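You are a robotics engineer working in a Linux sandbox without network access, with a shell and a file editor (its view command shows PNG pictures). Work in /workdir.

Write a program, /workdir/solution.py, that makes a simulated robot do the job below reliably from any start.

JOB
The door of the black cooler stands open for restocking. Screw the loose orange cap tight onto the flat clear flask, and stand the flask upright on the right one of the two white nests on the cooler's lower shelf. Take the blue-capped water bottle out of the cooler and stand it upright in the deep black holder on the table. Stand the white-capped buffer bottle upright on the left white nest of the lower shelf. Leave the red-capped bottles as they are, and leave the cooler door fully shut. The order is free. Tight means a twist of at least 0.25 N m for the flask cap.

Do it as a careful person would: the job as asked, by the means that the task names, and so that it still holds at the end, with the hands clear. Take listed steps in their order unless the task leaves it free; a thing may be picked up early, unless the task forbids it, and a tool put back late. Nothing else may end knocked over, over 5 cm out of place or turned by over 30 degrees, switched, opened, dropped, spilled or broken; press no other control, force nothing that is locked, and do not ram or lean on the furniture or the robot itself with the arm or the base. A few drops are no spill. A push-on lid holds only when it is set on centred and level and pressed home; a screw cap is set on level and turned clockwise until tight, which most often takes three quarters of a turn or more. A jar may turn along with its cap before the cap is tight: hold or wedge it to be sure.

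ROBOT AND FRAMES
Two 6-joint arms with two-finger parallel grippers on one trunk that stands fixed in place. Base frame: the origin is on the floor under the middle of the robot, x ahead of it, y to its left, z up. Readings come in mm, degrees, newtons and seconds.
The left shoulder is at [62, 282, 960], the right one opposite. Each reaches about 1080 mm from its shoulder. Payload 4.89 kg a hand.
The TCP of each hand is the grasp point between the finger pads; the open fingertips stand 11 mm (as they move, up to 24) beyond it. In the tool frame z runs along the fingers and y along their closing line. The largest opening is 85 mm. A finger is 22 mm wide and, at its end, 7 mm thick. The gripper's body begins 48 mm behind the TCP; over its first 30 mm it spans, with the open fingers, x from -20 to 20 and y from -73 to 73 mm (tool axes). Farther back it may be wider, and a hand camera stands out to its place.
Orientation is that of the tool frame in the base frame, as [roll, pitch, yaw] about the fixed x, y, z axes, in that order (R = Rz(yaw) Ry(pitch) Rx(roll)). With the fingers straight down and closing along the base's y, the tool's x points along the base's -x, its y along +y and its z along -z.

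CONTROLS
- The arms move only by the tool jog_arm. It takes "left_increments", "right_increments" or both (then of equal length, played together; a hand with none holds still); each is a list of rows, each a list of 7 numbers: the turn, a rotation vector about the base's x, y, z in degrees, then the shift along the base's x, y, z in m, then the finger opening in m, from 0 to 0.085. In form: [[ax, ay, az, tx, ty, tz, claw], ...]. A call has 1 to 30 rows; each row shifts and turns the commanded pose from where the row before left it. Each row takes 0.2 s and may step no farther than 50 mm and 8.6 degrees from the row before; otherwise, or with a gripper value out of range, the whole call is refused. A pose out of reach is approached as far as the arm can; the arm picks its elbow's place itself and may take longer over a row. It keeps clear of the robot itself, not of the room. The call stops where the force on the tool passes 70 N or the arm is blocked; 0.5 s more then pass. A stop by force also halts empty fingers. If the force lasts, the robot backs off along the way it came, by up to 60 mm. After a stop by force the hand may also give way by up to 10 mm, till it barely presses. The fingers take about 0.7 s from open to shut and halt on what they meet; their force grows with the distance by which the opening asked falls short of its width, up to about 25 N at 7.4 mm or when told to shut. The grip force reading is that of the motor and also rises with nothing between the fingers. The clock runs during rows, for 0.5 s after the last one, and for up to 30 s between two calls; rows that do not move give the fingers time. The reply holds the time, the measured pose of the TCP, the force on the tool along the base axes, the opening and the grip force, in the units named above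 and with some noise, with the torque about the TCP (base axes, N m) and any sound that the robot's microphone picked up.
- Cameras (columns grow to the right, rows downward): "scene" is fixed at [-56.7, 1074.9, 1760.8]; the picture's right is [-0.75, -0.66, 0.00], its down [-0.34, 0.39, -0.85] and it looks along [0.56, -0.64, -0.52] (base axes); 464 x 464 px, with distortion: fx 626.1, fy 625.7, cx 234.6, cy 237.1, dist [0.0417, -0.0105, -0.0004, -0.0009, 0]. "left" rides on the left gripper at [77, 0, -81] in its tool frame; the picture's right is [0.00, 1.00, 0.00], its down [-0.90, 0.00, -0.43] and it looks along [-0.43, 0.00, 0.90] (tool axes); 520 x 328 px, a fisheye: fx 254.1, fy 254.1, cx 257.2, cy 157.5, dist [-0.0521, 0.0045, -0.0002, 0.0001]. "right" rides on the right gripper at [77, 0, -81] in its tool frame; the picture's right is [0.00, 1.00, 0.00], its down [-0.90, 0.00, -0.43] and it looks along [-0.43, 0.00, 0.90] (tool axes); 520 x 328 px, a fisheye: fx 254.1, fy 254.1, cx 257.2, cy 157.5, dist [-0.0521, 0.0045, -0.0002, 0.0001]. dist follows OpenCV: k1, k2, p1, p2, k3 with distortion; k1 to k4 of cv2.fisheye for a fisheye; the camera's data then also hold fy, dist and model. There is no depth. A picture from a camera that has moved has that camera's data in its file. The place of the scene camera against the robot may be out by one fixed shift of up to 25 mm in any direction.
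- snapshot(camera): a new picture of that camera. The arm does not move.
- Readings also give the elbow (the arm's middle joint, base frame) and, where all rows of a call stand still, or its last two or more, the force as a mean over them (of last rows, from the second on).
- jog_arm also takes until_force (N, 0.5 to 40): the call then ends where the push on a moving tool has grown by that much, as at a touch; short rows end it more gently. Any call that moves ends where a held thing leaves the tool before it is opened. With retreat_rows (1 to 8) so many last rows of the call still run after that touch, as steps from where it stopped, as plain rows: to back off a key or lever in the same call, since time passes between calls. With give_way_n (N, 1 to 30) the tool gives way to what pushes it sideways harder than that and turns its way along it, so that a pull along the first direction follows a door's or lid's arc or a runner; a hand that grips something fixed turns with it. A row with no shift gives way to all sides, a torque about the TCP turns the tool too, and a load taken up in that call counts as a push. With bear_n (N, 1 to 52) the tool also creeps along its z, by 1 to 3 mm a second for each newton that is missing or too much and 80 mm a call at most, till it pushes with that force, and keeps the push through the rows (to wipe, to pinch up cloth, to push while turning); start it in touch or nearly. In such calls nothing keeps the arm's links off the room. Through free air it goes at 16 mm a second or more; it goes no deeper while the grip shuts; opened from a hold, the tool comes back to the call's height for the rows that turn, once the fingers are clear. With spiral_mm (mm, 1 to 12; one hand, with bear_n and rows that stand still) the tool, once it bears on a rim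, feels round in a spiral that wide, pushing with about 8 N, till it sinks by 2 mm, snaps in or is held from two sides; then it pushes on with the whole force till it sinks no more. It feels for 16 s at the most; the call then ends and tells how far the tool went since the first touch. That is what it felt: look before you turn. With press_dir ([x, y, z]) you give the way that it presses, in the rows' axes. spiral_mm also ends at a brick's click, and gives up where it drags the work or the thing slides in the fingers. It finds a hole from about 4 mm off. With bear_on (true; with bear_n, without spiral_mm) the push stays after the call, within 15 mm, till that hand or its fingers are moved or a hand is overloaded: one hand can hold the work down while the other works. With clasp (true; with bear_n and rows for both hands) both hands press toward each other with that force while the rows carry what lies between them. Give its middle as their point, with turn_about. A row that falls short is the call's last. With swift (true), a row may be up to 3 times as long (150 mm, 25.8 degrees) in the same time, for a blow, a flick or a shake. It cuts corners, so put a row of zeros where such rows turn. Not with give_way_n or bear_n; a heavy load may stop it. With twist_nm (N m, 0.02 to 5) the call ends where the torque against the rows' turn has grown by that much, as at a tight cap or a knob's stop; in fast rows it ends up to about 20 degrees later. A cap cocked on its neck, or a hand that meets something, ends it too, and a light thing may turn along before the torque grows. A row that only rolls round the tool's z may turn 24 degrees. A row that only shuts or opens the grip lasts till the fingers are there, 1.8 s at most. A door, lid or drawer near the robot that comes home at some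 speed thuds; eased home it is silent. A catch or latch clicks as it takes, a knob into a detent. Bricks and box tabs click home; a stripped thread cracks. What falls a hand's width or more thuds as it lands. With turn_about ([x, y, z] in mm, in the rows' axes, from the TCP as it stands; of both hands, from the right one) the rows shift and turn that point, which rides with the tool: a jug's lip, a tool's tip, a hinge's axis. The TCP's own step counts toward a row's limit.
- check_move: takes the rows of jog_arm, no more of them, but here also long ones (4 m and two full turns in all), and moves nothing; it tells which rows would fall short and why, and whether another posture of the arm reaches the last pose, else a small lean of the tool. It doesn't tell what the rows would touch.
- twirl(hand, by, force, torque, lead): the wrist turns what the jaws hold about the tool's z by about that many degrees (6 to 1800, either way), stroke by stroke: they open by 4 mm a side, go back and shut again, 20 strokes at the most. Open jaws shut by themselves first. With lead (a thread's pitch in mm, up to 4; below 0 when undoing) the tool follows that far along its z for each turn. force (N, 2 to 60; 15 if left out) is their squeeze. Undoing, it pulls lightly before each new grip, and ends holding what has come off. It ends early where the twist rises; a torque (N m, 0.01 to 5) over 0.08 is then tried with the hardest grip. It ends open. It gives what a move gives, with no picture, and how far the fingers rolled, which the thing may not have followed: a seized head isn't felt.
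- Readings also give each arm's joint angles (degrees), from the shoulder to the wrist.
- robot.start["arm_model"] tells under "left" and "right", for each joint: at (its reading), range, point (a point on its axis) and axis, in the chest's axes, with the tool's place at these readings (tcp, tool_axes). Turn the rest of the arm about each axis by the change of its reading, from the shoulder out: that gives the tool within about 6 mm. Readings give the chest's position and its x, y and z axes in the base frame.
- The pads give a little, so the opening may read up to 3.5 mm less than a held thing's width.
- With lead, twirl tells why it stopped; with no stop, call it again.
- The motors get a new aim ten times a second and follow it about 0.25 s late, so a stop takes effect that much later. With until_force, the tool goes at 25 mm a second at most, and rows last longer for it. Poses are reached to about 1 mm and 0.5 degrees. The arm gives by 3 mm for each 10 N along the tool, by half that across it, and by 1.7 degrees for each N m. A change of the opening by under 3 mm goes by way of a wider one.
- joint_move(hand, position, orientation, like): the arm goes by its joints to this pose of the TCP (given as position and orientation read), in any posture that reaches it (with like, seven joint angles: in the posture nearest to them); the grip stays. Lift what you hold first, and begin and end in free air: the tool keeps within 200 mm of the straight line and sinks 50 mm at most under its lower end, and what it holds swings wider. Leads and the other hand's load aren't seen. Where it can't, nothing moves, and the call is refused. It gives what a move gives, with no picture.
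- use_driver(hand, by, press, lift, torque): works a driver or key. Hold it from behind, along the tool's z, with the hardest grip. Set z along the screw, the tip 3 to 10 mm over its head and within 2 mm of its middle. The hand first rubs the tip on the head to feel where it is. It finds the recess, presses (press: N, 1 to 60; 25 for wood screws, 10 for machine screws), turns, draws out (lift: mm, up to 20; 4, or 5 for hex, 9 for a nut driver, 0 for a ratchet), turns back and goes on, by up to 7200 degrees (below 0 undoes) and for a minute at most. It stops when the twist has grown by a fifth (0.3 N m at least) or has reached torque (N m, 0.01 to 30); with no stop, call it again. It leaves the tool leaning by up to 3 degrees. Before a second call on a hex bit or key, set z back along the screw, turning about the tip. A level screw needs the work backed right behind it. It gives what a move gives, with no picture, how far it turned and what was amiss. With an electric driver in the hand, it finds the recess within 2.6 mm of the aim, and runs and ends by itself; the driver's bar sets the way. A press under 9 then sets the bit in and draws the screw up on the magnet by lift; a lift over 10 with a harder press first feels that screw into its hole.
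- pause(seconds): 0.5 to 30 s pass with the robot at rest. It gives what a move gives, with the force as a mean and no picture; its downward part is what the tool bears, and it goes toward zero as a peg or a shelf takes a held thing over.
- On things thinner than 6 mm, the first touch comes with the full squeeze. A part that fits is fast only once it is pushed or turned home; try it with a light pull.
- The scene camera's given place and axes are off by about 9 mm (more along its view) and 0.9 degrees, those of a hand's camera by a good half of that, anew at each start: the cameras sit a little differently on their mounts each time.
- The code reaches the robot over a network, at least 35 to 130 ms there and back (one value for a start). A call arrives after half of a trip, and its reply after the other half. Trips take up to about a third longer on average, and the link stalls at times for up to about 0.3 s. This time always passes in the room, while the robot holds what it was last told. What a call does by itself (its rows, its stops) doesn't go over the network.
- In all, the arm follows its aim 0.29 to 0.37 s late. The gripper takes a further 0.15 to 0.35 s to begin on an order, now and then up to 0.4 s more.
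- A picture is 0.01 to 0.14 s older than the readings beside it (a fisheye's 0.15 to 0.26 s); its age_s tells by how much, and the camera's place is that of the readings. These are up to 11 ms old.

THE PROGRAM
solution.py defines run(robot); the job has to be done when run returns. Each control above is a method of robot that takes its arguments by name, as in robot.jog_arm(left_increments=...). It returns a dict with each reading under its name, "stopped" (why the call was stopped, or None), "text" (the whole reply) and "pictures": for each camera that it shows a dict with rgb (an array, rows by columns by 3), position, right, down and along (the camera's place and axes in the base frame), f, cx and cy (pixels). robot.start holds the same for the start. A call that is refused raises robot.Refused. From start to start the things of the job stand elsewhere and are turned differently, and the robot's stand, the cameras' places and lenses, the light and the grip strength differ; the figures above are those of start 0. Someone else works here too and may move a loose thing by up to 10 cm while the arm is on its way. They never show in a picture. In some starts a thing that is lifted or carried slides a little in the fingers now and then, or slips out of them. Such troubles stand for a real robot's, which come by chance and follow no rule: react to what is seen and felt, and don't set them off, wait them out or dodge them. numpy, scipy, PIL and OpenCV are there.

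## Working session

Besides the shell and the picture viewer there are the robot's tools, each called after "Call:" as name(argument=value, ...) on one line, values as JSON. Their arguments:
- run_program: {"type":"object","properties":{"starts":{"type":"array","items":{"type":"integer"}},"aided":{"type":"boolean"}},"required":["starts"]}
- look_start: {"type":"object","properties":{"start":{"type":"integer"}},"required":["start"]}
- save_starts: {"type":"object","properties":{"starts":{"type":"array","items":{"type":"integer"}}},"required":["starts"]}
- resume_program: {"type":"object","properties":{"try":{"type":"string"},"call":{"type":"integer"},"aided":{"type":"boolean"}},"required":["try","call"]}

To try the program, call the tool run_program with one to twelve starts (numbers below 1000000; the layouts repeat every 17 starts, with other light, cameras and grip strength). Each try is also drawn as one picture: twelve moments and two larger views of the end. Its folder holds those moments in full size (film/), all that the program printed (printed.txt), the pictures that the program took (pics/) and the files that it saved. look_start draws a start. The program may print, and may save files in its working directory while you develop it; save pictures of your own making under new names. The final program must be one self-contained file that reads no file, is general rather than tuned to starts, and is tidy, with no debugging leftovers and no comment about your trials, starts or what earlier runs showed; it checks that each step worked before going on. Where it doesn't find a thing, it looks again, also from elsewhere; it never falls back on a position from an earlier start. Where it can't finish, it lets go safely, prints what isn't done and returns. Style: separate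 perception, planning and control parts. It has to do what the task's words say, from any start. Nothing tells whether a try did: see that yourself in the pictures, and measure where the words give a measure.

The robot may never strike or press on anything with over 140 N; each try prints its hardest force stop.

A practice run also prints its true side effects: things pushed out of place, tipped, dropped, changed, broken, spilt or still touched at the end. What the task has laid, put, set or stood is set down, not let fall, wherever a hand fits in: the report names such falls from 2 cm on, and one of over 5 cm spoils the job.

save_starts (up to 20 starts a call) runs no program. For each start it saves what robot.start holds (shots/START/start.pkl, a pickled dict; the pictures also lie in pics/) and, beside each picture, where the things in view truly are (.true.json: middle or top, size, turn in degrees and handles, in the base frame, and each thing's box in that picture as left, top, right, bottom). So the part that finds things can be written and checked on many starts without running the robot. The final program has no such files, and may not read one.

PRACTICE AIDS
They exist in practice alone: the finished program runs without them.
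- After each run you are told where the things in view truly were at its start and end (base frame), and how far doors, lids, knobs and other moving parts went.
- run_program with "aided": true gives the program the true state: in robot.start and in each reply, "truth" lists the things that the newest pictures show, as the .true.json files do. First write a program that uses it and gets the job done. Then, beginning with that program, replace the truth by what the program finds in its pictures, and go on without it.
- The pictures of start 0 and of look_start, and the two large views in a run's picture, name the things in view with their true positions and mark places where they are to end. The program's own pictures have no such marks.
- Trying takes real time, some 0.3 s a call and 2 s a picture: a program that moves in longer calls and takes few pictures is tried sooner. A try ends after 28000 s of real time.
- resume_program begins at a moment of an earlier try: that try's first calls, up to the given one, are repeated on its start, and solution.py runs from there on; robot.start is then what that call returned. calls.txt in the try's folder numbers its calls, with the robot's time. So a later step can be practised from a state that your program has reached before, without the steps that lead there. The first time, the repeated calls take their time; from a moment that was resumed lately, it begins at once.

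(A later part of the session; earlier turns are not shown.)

```bash
cd /workdir; sed -n 420,440p src/p4_job.py; cat src/p2_planning.py
```

```text
            raise Unfinished("the door did not stay shut")


def run(robot):
    job = Job(robot)
    try:
        job.survey()
        job.cap_flask()
        job.restock()
        job.shut_door()
    except Unfinished as problem:
        with suppress(Unfinished):
            job.clear_hand()
        print(f"Stopped: {problem}. Not done: {', '.join(job.undone())}.")
    else:
        print("The job is done.")
# ======================================================================================
# Planning
# ======================================================================================

# The arms are mirror images. Joints are listed as read; the third reading is always 0.
JOINT_RANGE = np.array([(-170, 170), (-95, 112), (-90, 90), (2, 164), (-66, 273), (-170, 170), (-175, 175)])
ARM_BASE = np.array([60.0, 420.0, 960.0])
UPPER_ARM, FOREARM, WRIST_OFFSET, WRIST_LENGTH, TOOL_LENGTH = 425.0, 392.0, 134.0, 100.0, 242.0
FLANGE_AXES = np.array([[-1.0, 0, 0], [0, 0, -1], [0, -1, 0]])
MIRROR = {"left": np.eye(3), "right": np.diag([1.0, -1.0, 1.0])}

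# Fixed obstacles as (low corner, high corner); things rest on the first two.
BENCH_BLOCKS = {
    "table": ((TABLE_EDGE, -450, 0), (1300, 1500, TABLE_Z)),
    "lower shelf": ((718, -300, 995), (1250, 190, NEST_Z)),
    "upper shelf": ((718, -300, 1306), (1250, 190, 1318)),
    "cooler left": ((698, 188, 800), (1250, 230, 1720)),
    "cooler right": ((698, -340, 800), (1250, -295, 1720)),
    "cooler base": ((698, -340, 800), (1250, 230, 890)),
    "red bottle": ((863, 108, 1000), (937, 182, 1185)),
    "incubator": ((590, 736, 800), (1300, 1500, 1800)),
    "incubator door": ((533, 718, 835), (595, 1500, 1800)),
}
ROBOT_BLOCKS = (((-160, -560, 640), (162, 560, 800)), ((-110, -30, 800), (-50, 30, 1500)),
                ((-110, -70, 1420), (40, 70, 1530)))
DOOR_BLOCKS = (((0, -32, 820), (578, 2, 1720)), ((520, 0, 890), (552, 45, 1030)))

OPEN, CAP_OPENING = 85.0, 46.0
HOVER_Z = 1030.0  # a downward hand clears everything on the table
TRAVEL_Z = 1165.0  # a level hand and its load clear everything on the table
AMPLE_CLEARANCE, FAIR_CLEARANCE, LEAST_CLEARANCE, BARRED = 25.0, 5.0, -3.0, -1000.0
FLASK_GRIP, BOTTLE_GRIP = (73.0, 9.0), (98.0, 5.0)  # height and pitch of the level hand
CAP_GRIP_HEIGHT, NECK_GRIP_HEIGHT = 159.0, 146.0
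FIRST_TURN = 168.0
HOOK_TILT, ROCK_TILT = 14.0, 41.0
PINCH_TILTS = (0, -15, 15, -28, 28, -ROCK_TILT, ROCK_TILT)

# The hands meet behind the mast, where the cooler's door is not in the way.
MEETING = Pose((-340, 180, 1020), pointing(80, 0, 180))
LEFT_FOLDED = np.array([0, -44, 0, 114, 70, 90, 0])
LEFT_BEHIND = np.array([145, -44, 0, 114, 70, 90, 0])
RIGHT_FOLDED = np.array([-10, -48, 0, 108, 60, 90, -10])
RIGHT_BEHIND = np.array([138, -48, 0, 108, 60, 90, 0])
RIGHT_READY = np.array([138, 0, 0, 110, 170, 120, 0])
LEFT_HUB = Pose((500, 430, 1170), downward(0))
LEFT_TUCKED = Pose((270, 290, 1200), downward(0))

# The left wrist flips over between its downward and its level work.
FLIP_START = Pose((400, 400, 1250), downward(0))
FLIP_JOINTS = ((-30, -35, 0, 115, 40, 25, 0), (-30, -35, 0, 115, 15, -25, 0))
FLIP_END = Pose((480, 330, 1200), pointing(0, 25))

# Where the left camera looks from; all but the first are in the bench frame.
BENCH_LOOKOUTS = [Pose((520, 130, 1250), pointing(-20, 62, 180)), Pose((480, 60, 1270), pointing(-10, 58, 180)),
                  Pose((540, 200, 1230), pointing(-25, 62, 180))]
COOLER_LOOKOUT = Pose((620, -20, 1230), pointing(-10, 70, 180))
COOLER_CORNER = Pose((560, 200, 1230), pointing(-10, 80, 180))
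TABLE_LOOKOUTS = [Pose((640, 480, 1150), downward(0)), Pose((760, 520, 1090), downward(-80)),
                  Pose((790, 480, 1080), downward(0)), Pose((770, 460, 1090), downward(90))]
LEVEL_LOOKOUTS = [Pose((590, 400, TRAVEL_Z), pointing(0, 20)), Pose((600, 560, TRAVEL_Z), pointing(0, 20)),
                  Pose((600, 60, TRAVEL_Z), pointing(-15, 10)), Pose((615, -60, TRAVEL_Z), pointing(-5, 10))]
FREE_SPOT, CAPPING_SPOT = Pose((780, 480, TABLE_Z)), Pose((820, 390, TABLE_Z))
LEFT_ASIDE = Pose((680, 570, TRAVEL_Z), pointing(0, 10))

Block = namedtuple("Block", "pose half rounding kind")
Option = namedtuple("Option", "plan penalty")
Carry = namedtuple("Carry", "thing spot left_over")  # without a spot, the thing goes to its seat


class NoWay(Unfinished):
    """None of the ways to do a step is clear and within reach."""


def solve_arm(hand, pose, flipped=False):
    """Joint angles for a tool pose with the elbow up; None when out of reach."""
    mirror = MIRROR[hand]
    axes = mirror @ pose.axes @ mirror
    wrist = mirror @ pose.position - TOOL_LENGTH * axes[:, 2] - ARM_BASE
    radius = np.hypot(*wrist[:2])
    if radius <= WRIST_OFFSET:
        return None
    azimuth = heading(wrist) + np.degrees(np.arcsin(WRIST_OFFSET / radius))
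    axes, wrist = turn(EZ, -azimuth) @ axes, turn(EZ, -azimuth) @ wrist
    sign = -1 if flipped else 1
    bend = sign * np.degrees(np.arccos(np.clip(-axes[1, 2], -1, 1)))
    pitch = np.degrees(np.arctan2(-sign * axes[0, 2], -sign * axes[2, 2]))
    x, _, z = wrist - WRIST_LENGTH * turn(EY, pitch)[:, 0]
    cosine = (x * x + z * z - UPPER_ARM ** 2 - FOREARM ** 2) / (2 * UPPER_ARM * FOREARM)
    if abs(cosine) > 1:
        return None
    elbow = np.arccos(cosine)
    lift = np.degrees(np.arctan2(x, z) - np.arctan2(FOREARM * np.sin(elbow), UPPER_ARM + FOREARM * cosine))
    elbow = np.degrees(elbow)
    rest = (turn(EY, pitch) @ turn(EX, bend) @ FLANGE_AXES).T @ axes
    return np.array([wrap(-azimuth), lift, 0, elbow, wrap(lift + elbow - pitch - 103.5) + 103.5, bend,
                     -heading(rest[:, 0])])


def arm_frames(hand, joints):
    """The tool pose and the points of the arm from the shoulder to the wrist."""
    swivel, pitch = turn(EZ, -joints[0]), turn(EY, joints[1] + joints[3] - joints[4])
    elbow = UPPER_ARM * turn(EY, joints[1])[:, 2]
    wrist = elbow + FOREARM * turn(EY, joints[1] + joints[3])[:, 2]
    points = np.array([-138 * EY, elbow - 138 * EY, elbow - 7 * EY, wrist - 7 * EY, wrist - WRIST_OFFSET * EY,
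                       wrist - WRIST_OFFSET * EY + WRIST_LENGTH * pitch[:, 0]]) @ swivel.T + ARM_BASE
    axes = swivel @ pitch @ turn(EX, joints[5]) @ FLANGE_AXES @ turn(EZ, -joints[6])
    mirror = MIRROR[hand]
    return Pose(mirror @ (points[-1] + TOOL_LENGTH * axes[:, 2]), mirror @ axes @ mirror), points @ mirror


def is_downward(pose):
    return pose.pitch > 44


def held_load(thing, grasp):
    """How a thing will sit in the hand once the fingers have centred and squared it."""
    yaw = thing.pose.yaw if is_downward(grasp) else heading(grasp.axes[:, 2])
    in_hand = grasp.inverse() @ upright(thing.pose.position, yaw)
    return Load(thing, in_hand.shifted(-in_hand.position[1] * EY), thing.grip_width)


def cap_pinch(spot, tilt):
    """The hand at a cap on the table, tilted about its closing line; a positive tilt raises the camera."""
    axes = downward(spot.yaw) @ turn(EY, tilt)
    height = 2.5 + np.abs(axes[2]) @ (11.0, 0.0, 7.5)
    return Pose(spot.position + height * EZ - 16 * axes[:, 2], axes)


def is_ready(cap, grasp):
    """Whether a cap taken by a grasp can go onto the flask as it is."""
    return cap.top is LOOSE_CAP and grasp.pitch > 85


def rocking_arc(spot):
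    """The hand's poses that tip a cap over by nearly a quarter turn."""
    return [cap_pinch(spot, tilt) for tilt in np.linspace(-ROCK_TILT, ROCK_TILT, 5)]


def joint_margin(joints):
    return min((joints - JOINT_RANGE[:, 0]).min(), (JOINT_RANGE[:, 1] - joints).min(), abs(joints[5]) - 10)


def straight_path(poses, step=45.0, swing=12.0):
    """Poses at short intervals along straight lines through the given ones."""
    path = [poses[0]]
    for start, end in zip(poses, poses[1:]):
        rotation = rotation_between(start.axes, end.axes)
        angle = np.linalg.norm(rotation)
        count = int(np.ceil(max(start.distance(end) / step, angle / swing, 1)))
        path += [Pose(start.position + (end.position - start.position) * share,
                      turn(unit(rotation), angle * share) @ start.axes if angle > 1e-6 else start.axes)
                 for share in np.arange(1, count + 1) / count]
    return path


def joint_path(hand, joint_sets, swing=6.0):
    """Tool poses along straight lines in joint space."""
    return [arm_frames(hand, joints)[0] for start, end in zip(joint_sets, joint_sets[1:])
            for joints in np.linspace(start, end, int(np.abs(np.subtract(end, start)).max() / swing) + 2)[1:]]


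def capsules(*items):
    """Rows of (x, y, z, radius) for spheres that fill (start, end, radius, count) capsules."""
    return np.vstack([np.column_stack([np.linspace(start, end, count), np.full(count, radius)])
                      for start, end, radius, count in items])


def block_between(frame, low, high, kind, rounding=0.0):
    return Block(frame @ Pose(np.add(low, high) / 2), np.subtract(high, low) / 2, rounding, kind)


def block_distance(block, spheres):
    excess = np.abs(block.pose.inward(spheres[:, :3])) - block.half
    flat = excess[:, :2] + block.rounding
    level = np.linalg.norm(np.maximum(flat, 0), axis=1) + np.minimum(flat.max(1), 0) - block.rounding
    apart = np.hypot(np.maximum(level, 0), np.maximum(excess[:, 2], 0))
    return apart + np.minimum(np.maximum(level, excess[:, 2]), 0) - spheres[:, 3]


@contextmanager
def supposing(thing, pose):
    """Lets plans be made as if a thing stood at a pose."""
    known, thing.pose = thing.pose, pose
    try:
        yield
    finally:
        thing.pose = known


class Planner:
    """Chooses among ways to do a step by the room that the arm has on each."""

    def __init__(self, scene, least_room=LEAST_CLEARANCE):
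        self.scene, self.least_room = scene, least_room

    # ---- clearance ----

    def _blocks(self, besides, with_door):
        scene, origin = self.scene, Pose((0, 0, 0))
        blocks = [block_between(scene.bench, *corners, "support" if index < 2 else "wall")
                  for index, corners in enumerate(BENCH_BLOCKS.values())]
        blocks += [block_between(origin, *corners, "wall") for corners in ROBOT_BLOCKS]
        if with_door:
            blocks += [block_between(scene.door(scene.door_angle), *c, "wall") for c in DOOR_BLOCKS]
        return blocks + [block_between(thing.pose, (-length / 2, -width / 2, 0), (length / 2, width / 2, height),
                                       "support" if thing is scene.holder else "wall", rounding)
                         for thing in scene.things if thing.pose is not None and thing not in besides
                         for length, width, height, rounding in thing.blocks]

    def clearance(self, poses, flipped=False, opening=OPEN, load=None, besides=(), hand="left"):
        """The least room along a path, in mm, from all but the things in besides; very low if out of reach."""
        if load:
            opening, besides = load.width, [load.thing, *besides]
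        tip, finger = fingertip_reach(opening), opening / 2 + 5
        gripper = capsules(((0, -50, -64), (0, 50, -64), 23, 6), ((45, 0, -115), (80, 0, -90), 24, 3),
                           *[((0, side * (finger + 6), -32), (0, side * 52, -50), 15, 2) for side in (-1, 1)])
        tips = capsules(*[((0, side * finger, tip - 9), (0, side * (finger + 4), -20), 11, 3) for side in (-1, 1)])
        carried = np.zeros((0, 4))
        if load:
            length, _, height, _ = load.thing.blocks[0]
            ends = load.in_hand.outward([(0, 0, min(length, height) / 2), (0, 0, max(height - length / 2, 8))])
            carried = capsules((*ends, length / 2, 3))
        links, fingers, loads, least = [], [], [], np.inf
        for pose in straight_path(poses):
            joints = solve_arm(hand, pose, flipped)
            if joints is None or joint_margin(joints) < 4:
                return BARRED
            shoulder, elbow, forearm, wrist, knuckle, flange = arm_frames(hand, joints)[1]
            inner = capsules((shoulder, elbow, 56, 8), (elbow, forearm, 60, 3), (forearm, wrist, 44, 12))
            placed = [np.column_stack([pose.outward(s[:, :3]), s[:, 3]]) for s in (gripper, tips, carried)]
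            outer = np.vstack([capsules((flange - 20 * pose.axes[:, 2], pose.outward((0, 0, -105)), 41, 7)), placed[0]])
            gaps = np.linalg.norm(inner[:, None, :3] - outer[:, :3], axis=2) - inner[:, None, 3] - outer[:, 3]
            least = min(least, gaps.min() + 15, 3 * joint_margin(joints))
            across = unit(knuckle - wrist)
            links += [inner, outer, capsules((wrist - 25 * across, knuckle + 25 * across, 47, 8),
                                             (wrist, wrist, 66, 1), (knuckle, flange, 44, 4))]
            fingers.append(placed[1])
            loads.append(placed[2])
        links, fingers, loads = map(np.vstack, (links, fingers, loads))
        everything = np.vstack([links, fingers, loads])
        for block in self._blocks(besides, hand == "left"):
            least = min(least, block_distance(block, links if block.kind == "support" else everything).min())
        return least

    def _room_at(self, spot):
        """The room round a thing that stands at a spot of the table."""
        foot = np.array([[*spot.position + 20 * EZ, 45]])
        return min(block_distance(block, foot)[0] for block in self._blocks([], False)[1:])

    def choose(self, what, options, *checks):
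        """The plan with the best balance of preference and room, which is the least that any check gives."""
        best, best_score = None, -np.inf
        for plan, penalty in sorted(options, key=lambda option: option.penalty):
            room, needed = AMPLE_CLEARANCE, max(self.least_room, best_score + penalty + 0.1)
            with suppress(NoWay):
                for check in checks:
                    if room >= needed:
                        room = min(room, check(plan))
                if room >= needed:
                    best, best_score = plan, room - penalty
        if best is None:
            raise NoWay(f"there is no clear way to {what}")
        return best

    def room_ahead(self, plan_steps, *arguments):
        """Grades the room for later steps, which a method of the planner works out."""
        for needed, grade in ((FAIR_CLEARANCE, AMPLE_CLEARANCE), (LEAST_CLEARANCE, FAIR_CLEARANCE)):
            with suppress(NoWay):
                plan_steps(Planner(self.scene, needed), *arguments)
                return grade
        return BARRED

    # ---- work from above ----

    def cap_grasp(self):
        """A grasp of the cap, from straight above and across its round side where there is room for that."""
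        cap = self.scene.cap
        swings = range(0, 360, 15)
        spots = [cap.pose @ upright((0, 0, 0), swing) for swing in swings]
        options = [Option(cap_pinch(spot, tilt), abs(wrap(spot.yaw)) / 60 + abs(tilt) / 4 + 18 * bool(tilt)
                          + 30 * (cap.oblong and swing % 180 > 0))
                   for spot, swing in zip(spots, swings) for tilt in PINCH_TILTS]
< truncated lines 299-319 >
...: room(arc(low)[:1]), lambda low: room(self.reach_path(arc(low)[-1])),
                          lambda low: room([*self.lift_path(low)[::-1], *arc(low)]))
        return self.lift_path(low)[::-1]

    def cap_on_neck(self, yaw, lean, tilt=0.0, slide=0.0, rise=0.0):
        """A pose of the cap over the neck, dipped on its side toward the lean and slid that way."""
        neck = self.scene.flask.pose.position + FLASK_HEIGHT * EZ
        return Pose(neck + slide * lean + rise * EZ, turn(np.cross(EZ, lean), tilt) @ turn(EZ, yaw))

    def hooking(self, load):
        """The cap's yaw and the side to dip, with the fingers closing along the oval neck."""
        flask = self.scene.flask
        grip_yaw = (Pose((0, 0, 0), downward(0)) @ load.in_hand).yaw
        options = [Option((flask.pose.yaw + quarter + grip_yaw, side * flask.pose.axes[:, 0]),
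                          abs(wrap(flask.pose.yaw + quarter)) / 60) for quarter in (-90, 90) for side in (-1, 1)]

        def room(plan):
            caps = [self.cap_on_neck(*plan, rise=50), self.cap_on_neck(*plan, HOOK_TILT, 4, 12),
                    self.cap_on_neck(*plan, HOOK_TILT, 4, -6), self.cap_on_neck(*plan, rise=-12)]
            return self.clearance([cap @ load.in_hand.inverse() for cap in caps], opening=29, besides=[flask])

        return self.choose("set the cap on the flask", options, room)

    def turning_grasp(self, sweep):
        """A grasp of the cap on the flask with room for a clockwise turn."""
        flask = self.scene.flask
        position = flask.pose.position + CAP_GRIP_HEIGHT * EZ

        def room(grasp):
            path = [grasp.turned(EZ, -angle, position) for angle in np.linspace(0, sweep, 5)]
            rolls = [solve_arm("left", pose) for pose in (path[0], path[-1])]
            if any(roll is None for roll in rolls) or rolls[0][6] < rolls[1][6] - 1:
                return BARRED
            return self.clearance(path, opening=CAP_OPENING, besides=[flask])

        options = [Option(Pose(position, downward(yaw)), abs(wrap(yaw - 30)) / 60) for yaw in range(-60, 181, 15)]
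        return self.choose("take the flask by its cap", options, room)

    def neck_grasp(self):
        """A grasp across the open flask's neck; a tilt of the hand gives more reach."""
        flask = self.scene.flask
        options = [Option(Pose(flask.pose.position + NECK_GRIP_HEIGHT * EZ, downward(yaw) @ turn(EY, tilt))
                          @ Pose(-14 * EZ), abs(wrap(yaw)) / 60 + abs(tilt) / 4 + 8 * (quarter % 2))
                   for quarter, yaw in enumerate(flask.pose.yaw + np.arange(0, 360, 90)) for tilt in PINCH_TILTS]
        return self.choose("take the flask by its neck", options, partial(self._pinch_room, flask))

    def skimming_path(self, grasp, start):
        """The hand's way that takes the open flask, just above the table, to a spot with room for the capping."""
        flask = self.scene.flask
        shifts = [distance * turn(EZ, azimuth)[:, 0] for distance in range(30, 211, 30) for azimuth in range(0, 360, 20)]
        options = [Option(shift, np.linalg.norm(shift) / 40
                          + start.shifted(shift).distance(self.scene.bench @ CAPPING_SPOT) / 15) for shift in shifts]

        def path(shift):
            return [grasp.shifted(10 * EZ), grasp.shifted(shift + 10 * EZ)]

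        def passage(shift):
            feet = [capsules((*pose.outward([(-21, 0, 10), (21, 0, 10)]), 21, 3))
                    for pose in straight_path([start, start.shifted(shift)], step=10.0)]
            rooms = [min(block_distance(block, foot).min() for block in self._blocks([], False)[1:]) for foot in feet]
            on_table = self.scene.bench.inward(start.position + shift)[0] > TABLE_EDGE + 70
            return AMPLE_CLEARANCE if on_table and min(rooms) >= min(rooms[0], FAIR_CLEARANCE) else BARRED

        def room_there(shift):
            with supposing(flask, start.shifted(shift)):
                return self.room_ahead(Planner.plan_capping)

        with supposing(flask, None):
            return path(self.choose("move the flask", options, passage,
                                    lambda shift: self.clearance(path(shift), opening=CAP_OPENING), room_there))

    def hanging_path(self, low, load):
        """From a pose with the flask on the table up to the hub; the hand keeps its yaw."""
        hub = Pose(LEFT_HUB.position, low.axes)
        options = []
        for rise in (200, 160, 120, 80, 50):
            for side in (0, -70, 70):
                high = Pose(self.scene.bench.outward((660, 450 + side, 1170)), low.axes)
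                options.append(Option([low, low.shifted(rise * EZ), high, hub], (200 - rise) / 30 + abs(side) / 35))
        return self.choose("lift the flask", options, partial(self.clearance, load=load))

    def meeting(self, load):
        """The left hand's pose with the flask's flats between the right hand's fingers."""
        poses = [upright(MEETING.position - 62 * EZ, heading(MEETING.axes[:, 2]) + half) @ load.in_hand.inverse()
                 for half in (0, 180)]
        return min(poses, key=lambda pose: abs(solve_arm("left", pose)[6] - 70))

    def parking(self, load):
        """The path that stands a hanging load on the table, if possible where a level hand can take it."""
        options = [Option(self.scene.bench @ upright((x, y, TABLE_Z), yaw + half),
                          np.hypot(x - 820, y - 440) / 25 + abs(yaw) / 10
                          + abs(wrap(yaw + half + load.in_hand.inverse().yaw - 180)) / 120)
                   for x in (740, 780, 820, 860) for y in range(340, 641, 50)
                   for yaw in (-15, 0, 15) for half in (0, 180)]

        def room_from_side(spot):
            grasp = self._side_pose(self.scene.flask, spot, wrap(spot.yaw, 180))
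            return max(self.clearance(self.reach_path(grasp), flipped=True), LEAST_CLEARANCE)

        def path(spot):
            return self.hanging_path(spot @ load.in_hand.inverse(), load)[::-1]

        return path(self.choose(f"set the {load.thing.name} down", options, self._room_at, room_from_side,
                                lambda spot: self.clearance(path(spot), load=load)))

    def plan_capping(self):
        """Works out all steps from taking the cap to lifting the flask by it."""
        cap, flask = self.scene.cap, self.scene.flask
        grasp = self.cap_grasp()
        with supposing(flask, None):
            if not is_ready(cap, grasp) and is_ready(cap, self.cap_grasp()):
                raise NoWay("the flask stands too near the cap")
        first, level = held_load(cap, grasp), held_load(cap, cap_pinch(cap.pose, 0))
        with supposing(cap, None):
            self.hooking(level)
            turning = self.turning_grasp(FIRST_TURN)
            turned = turning.turned(EZ, -FIRST_TURN, turning.position)
            self.hanging_path(turned, held_load(flask, turned))
            if not is_ready(cap, grasp):
                self.rocking_place(first)

    def flask_should_move(self):
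        """Whether the capping lacks room or reach that it would have with the flask elsewhere."""
        flask, room = self.scene.flask, self.room_ahead(Planner.plan_capping)
        if room < AMPLE_CLEARANCE:
            with suppress(NoWay):
                with supposing(flask, None):
                    self.cap_grasp()
                first, last = self.skimming_path(self.neck_grasp(), flask.pose)
                with supposing(flask, flask.pose.shifted(last.position - first.position)):
                    return self.room_ahead(Planner.plan_capping) > room
        return False

    # ---- work from the side ----

    def _side_grip(self, thing):
        return FLASK_GRIP if thing is self.scene.flask else BOTTLE_GRIP

    def _side_pose(self, thing, pose, azimuth):
        height, pitch = self._side_grip(thing)
        return Pose(pose.position + height * EZ - 4 * turn(EZ, azimuth)[:, 0], pointing(azimuth, pitch))

    def holds_well(self, load):
        """Whether a load sits well enough in the level hand to be carried on."""
        grip, (height, pitch) = load.in_hand.inverse(), self._side_grip(load.thing)
        return grip.position[2] < height + 18 and abs(grip.pitch - pitch) < 14

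    def righting(self, hand, load):
        """The hand's pose turned about its grip so that a swivelled load hangs upright."""
        righted = hand.turned(hand.axes[:, 1], hand.pitch - load.in_hand.inverse().pitch, hand.position)
        return righted if hand.pitch < righted.pitch - 6 and self.clearance([righted], True) > 0 else hand

    def outside(self, pose):
        """A pose drawn level out of the cooler, or raised above the table, to travel from."""
        if is_downward(pose):
            return pose.at_height(max(HOVER_Z, pose.position[2]))
        if pose.position[2] < NEST_Z + 40 or not self.scene.in_cooler(pose.outward((0, 0, 120))):
            return pose.at_height(TRAVEL_Z)
        depth = self.scene.bench.inward(pose.position)[0] - 615
        return pose.shifted(-max(depth, 0) * unit(pose.axes[:, 2] * (1, 1, 0)))

    def reach_path(self, grasp):
        """The open hand's way from outside to a grasp, with stops to look from."""
        distances = (np.clip((HOVER_Z - grasp.position[2]) / 2, 0, 70),) if is_downward(grasp) else (105, 55)
        stops = [grasp.shifted(-distance * grasp.axes[:, 2]) for distance in distances]
        return [self.outside(stops[0]), *stops, grasp]

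    def lift_path(self, grasp):
        """The loaded hand's way from a grasp: grasp, just above, outside."""
        above = grasp.shifted((30 if self.scene.in_cooler(grasp.position) else 60) * EZ)
        return [grasp, above, self.outside(above)]

    def route(self, start, end):
        """The level hand's way to an outside pose, round the cooler's corner."""
        sides = [self.scene.bench.inward(pose.position)[1] > 320 for pose in (start, end)]
        corner = self.scene.bench @ Pose((590, 320, TRAVEL_Z), pointing(0, end.pitch))
        return [self.outside(start), end] if sides[0] == sides[1] else [self.outside(start), corner, end]

    def _visit_room(self, grasp, load):
        return min(self.clearance(self.reach_path(grasp), flipped=True, besides=[load.thing]),
                   self.clearance(self.lift_path(grasp), flipped=True, load=load))

    def side_grasp(self, thing):
        flask = thing is self.scene.flask
        usual = wrap(thing.pose.yaw, 180) if flask else -10 * self.scene.in_cooler(thing.pose.position)
        options = [Option(self._side_pose(thing, thing.pose, usual + swing), abs(swing) / (1 if flask else 6))
                   for swing in (range(-12, 13, 4) if flask else range(-40, 56, 5))]
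        return self.choose(f"pick up the {thing.name}", options,
                           lambda grasp: self._visit_room(grasp, held_load(thing, grasp)))

    def placing(self, load, seat):
        """The path that stands a load on a seat; one that has swivelled may keep a slight lean."""
        grip = load.in_hand.inverse()
        usual = -12 * self.scene.in_cooler(seat.position) - heading(grip.axes[:, 2])
        swivel = round(np.clip(grip.pitch - self._side_grip(load.thing)[1], -7, 7))
        options = [Option(upright(seat.position, usual + swing) @ grip.turned(grip.axes[:, 1], lean, np.zeros(3)),
                          abs(swing) / 6 + 2 * abs(lean))
                   for swing in range(-24, 37, 3) for lean in {0, swivel}]
        low = self.choose(f"set the {load.thing.name} down", options, lambda pose: self._visit_room(pose, load))
        return self.lift_path(low)[::-1]

    def _free_spots(self):
        spots = [Option(self.scene.bench @ Pose((x, y, TABLE_Z)), np.hypot(x - 760, y - 460) / 30)
                 for x in range(680, 890, 40) for y in range(320, 661, 40)]
        return [option for option in spots if self._room_at(option.plan) > 10]

    def stopover(self, load):
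        """The path that stands a badly held load on a free spot of the table."""
        spot = self.choose(f"stand the {load.thing.name} on the table", self._free_spots(), self._room_at,
                           lambda spot: self._visit_room(self.placing(load, spot)[-1], load))
        return self.placing(load, spot)

    def _direct_carries(self, things):
        return [Carry(thing, None, [other for other in things if other is not thing]) for thing in things]

    def plan_carrying(self, carry):
        """Works out a carry and, in some order, those that are left after it."""
        load = held_load(carry.thing, self.side_grasp(carry.thing))
        low = self.placing(load, carry.spot or self.scene.seat(carry.thing))[-1]
        with supposing(carry.thing, low @ load.in_hand):
            for following in self._direct_carries(carry.left_over):
                with suppress(NoWay):
                    return self.plan_carrying(following)
        if carry.left_over:
            raise NoWay(f"the {carry.thing.name} would be in the way")

    def next_carry(self, things):
        """The carry to begin with; a thing that would be walled in is first moved to a free spot."""
        options = [Option(carry, 0) for carry in self._direct_carries(things)]
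        options += [Option(Carry(thing, spot, things), AMPLE_CLEARANCE + penalty)
                    for spot, penalty in self._free_spots() for thing in things]
        options += [Option(Carry(thing, None, []), 3 * AMPLE_CLEARANCE) for thing in things]
        return self.choose("carry the things to their seats", options, partial(self.room_ahead, Planner.plan_carrying))

    def holder_lookouts(self, hand, load):
        """Poses from which the holder shows beside the held bottle, best first."""
        holder = self.scene.holder.pose.position
        poses = [Pose(holder + turn(EZ, azimuth) @ (-ahead, aside, 150), pointing(azimuth, hand.pitch))
                 for aside in (-240, -200, 220) for ahead in (150, 190) for azimuth in (-10, 0, -20)]
        return [pose for pose in poses if self.clearance(
            self.route(hand, pose.at_height(TRAVEL_Z)) + [pose], flipped=True, load=load) > 10]

    # ---- the door ----

    def door_push(self, radius, steer, angle):
        """The right hand's pose with its shut fingertips on the outside of the door."""
        axes = self.scene.bench.axes @ pointing(10 + steer * angle, 20, 180)
        return Pose(self.scene.door(angle).outward((radius, 2, 1270)) - 24 * axes[:, 2], axes)

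    def door_arc(self, start):
        """The pushing hand's pose as a function of the door's angle."""
        options = [Option(partial(self.door_push, radius, steer), (548 - radius) / 4 + (0.3 - steer) * 50)
                   for radius in (548, 525, 500, 450) for steer in (0.3, 0.22, 0.15, 0.07, 0.0)]
        return self.choose("push the door shut", options, lambda push: self.clearance(
            [push(angle) for angle in np.linspace(start + 2, 2, 15)], opening=0, hand="right"))
```

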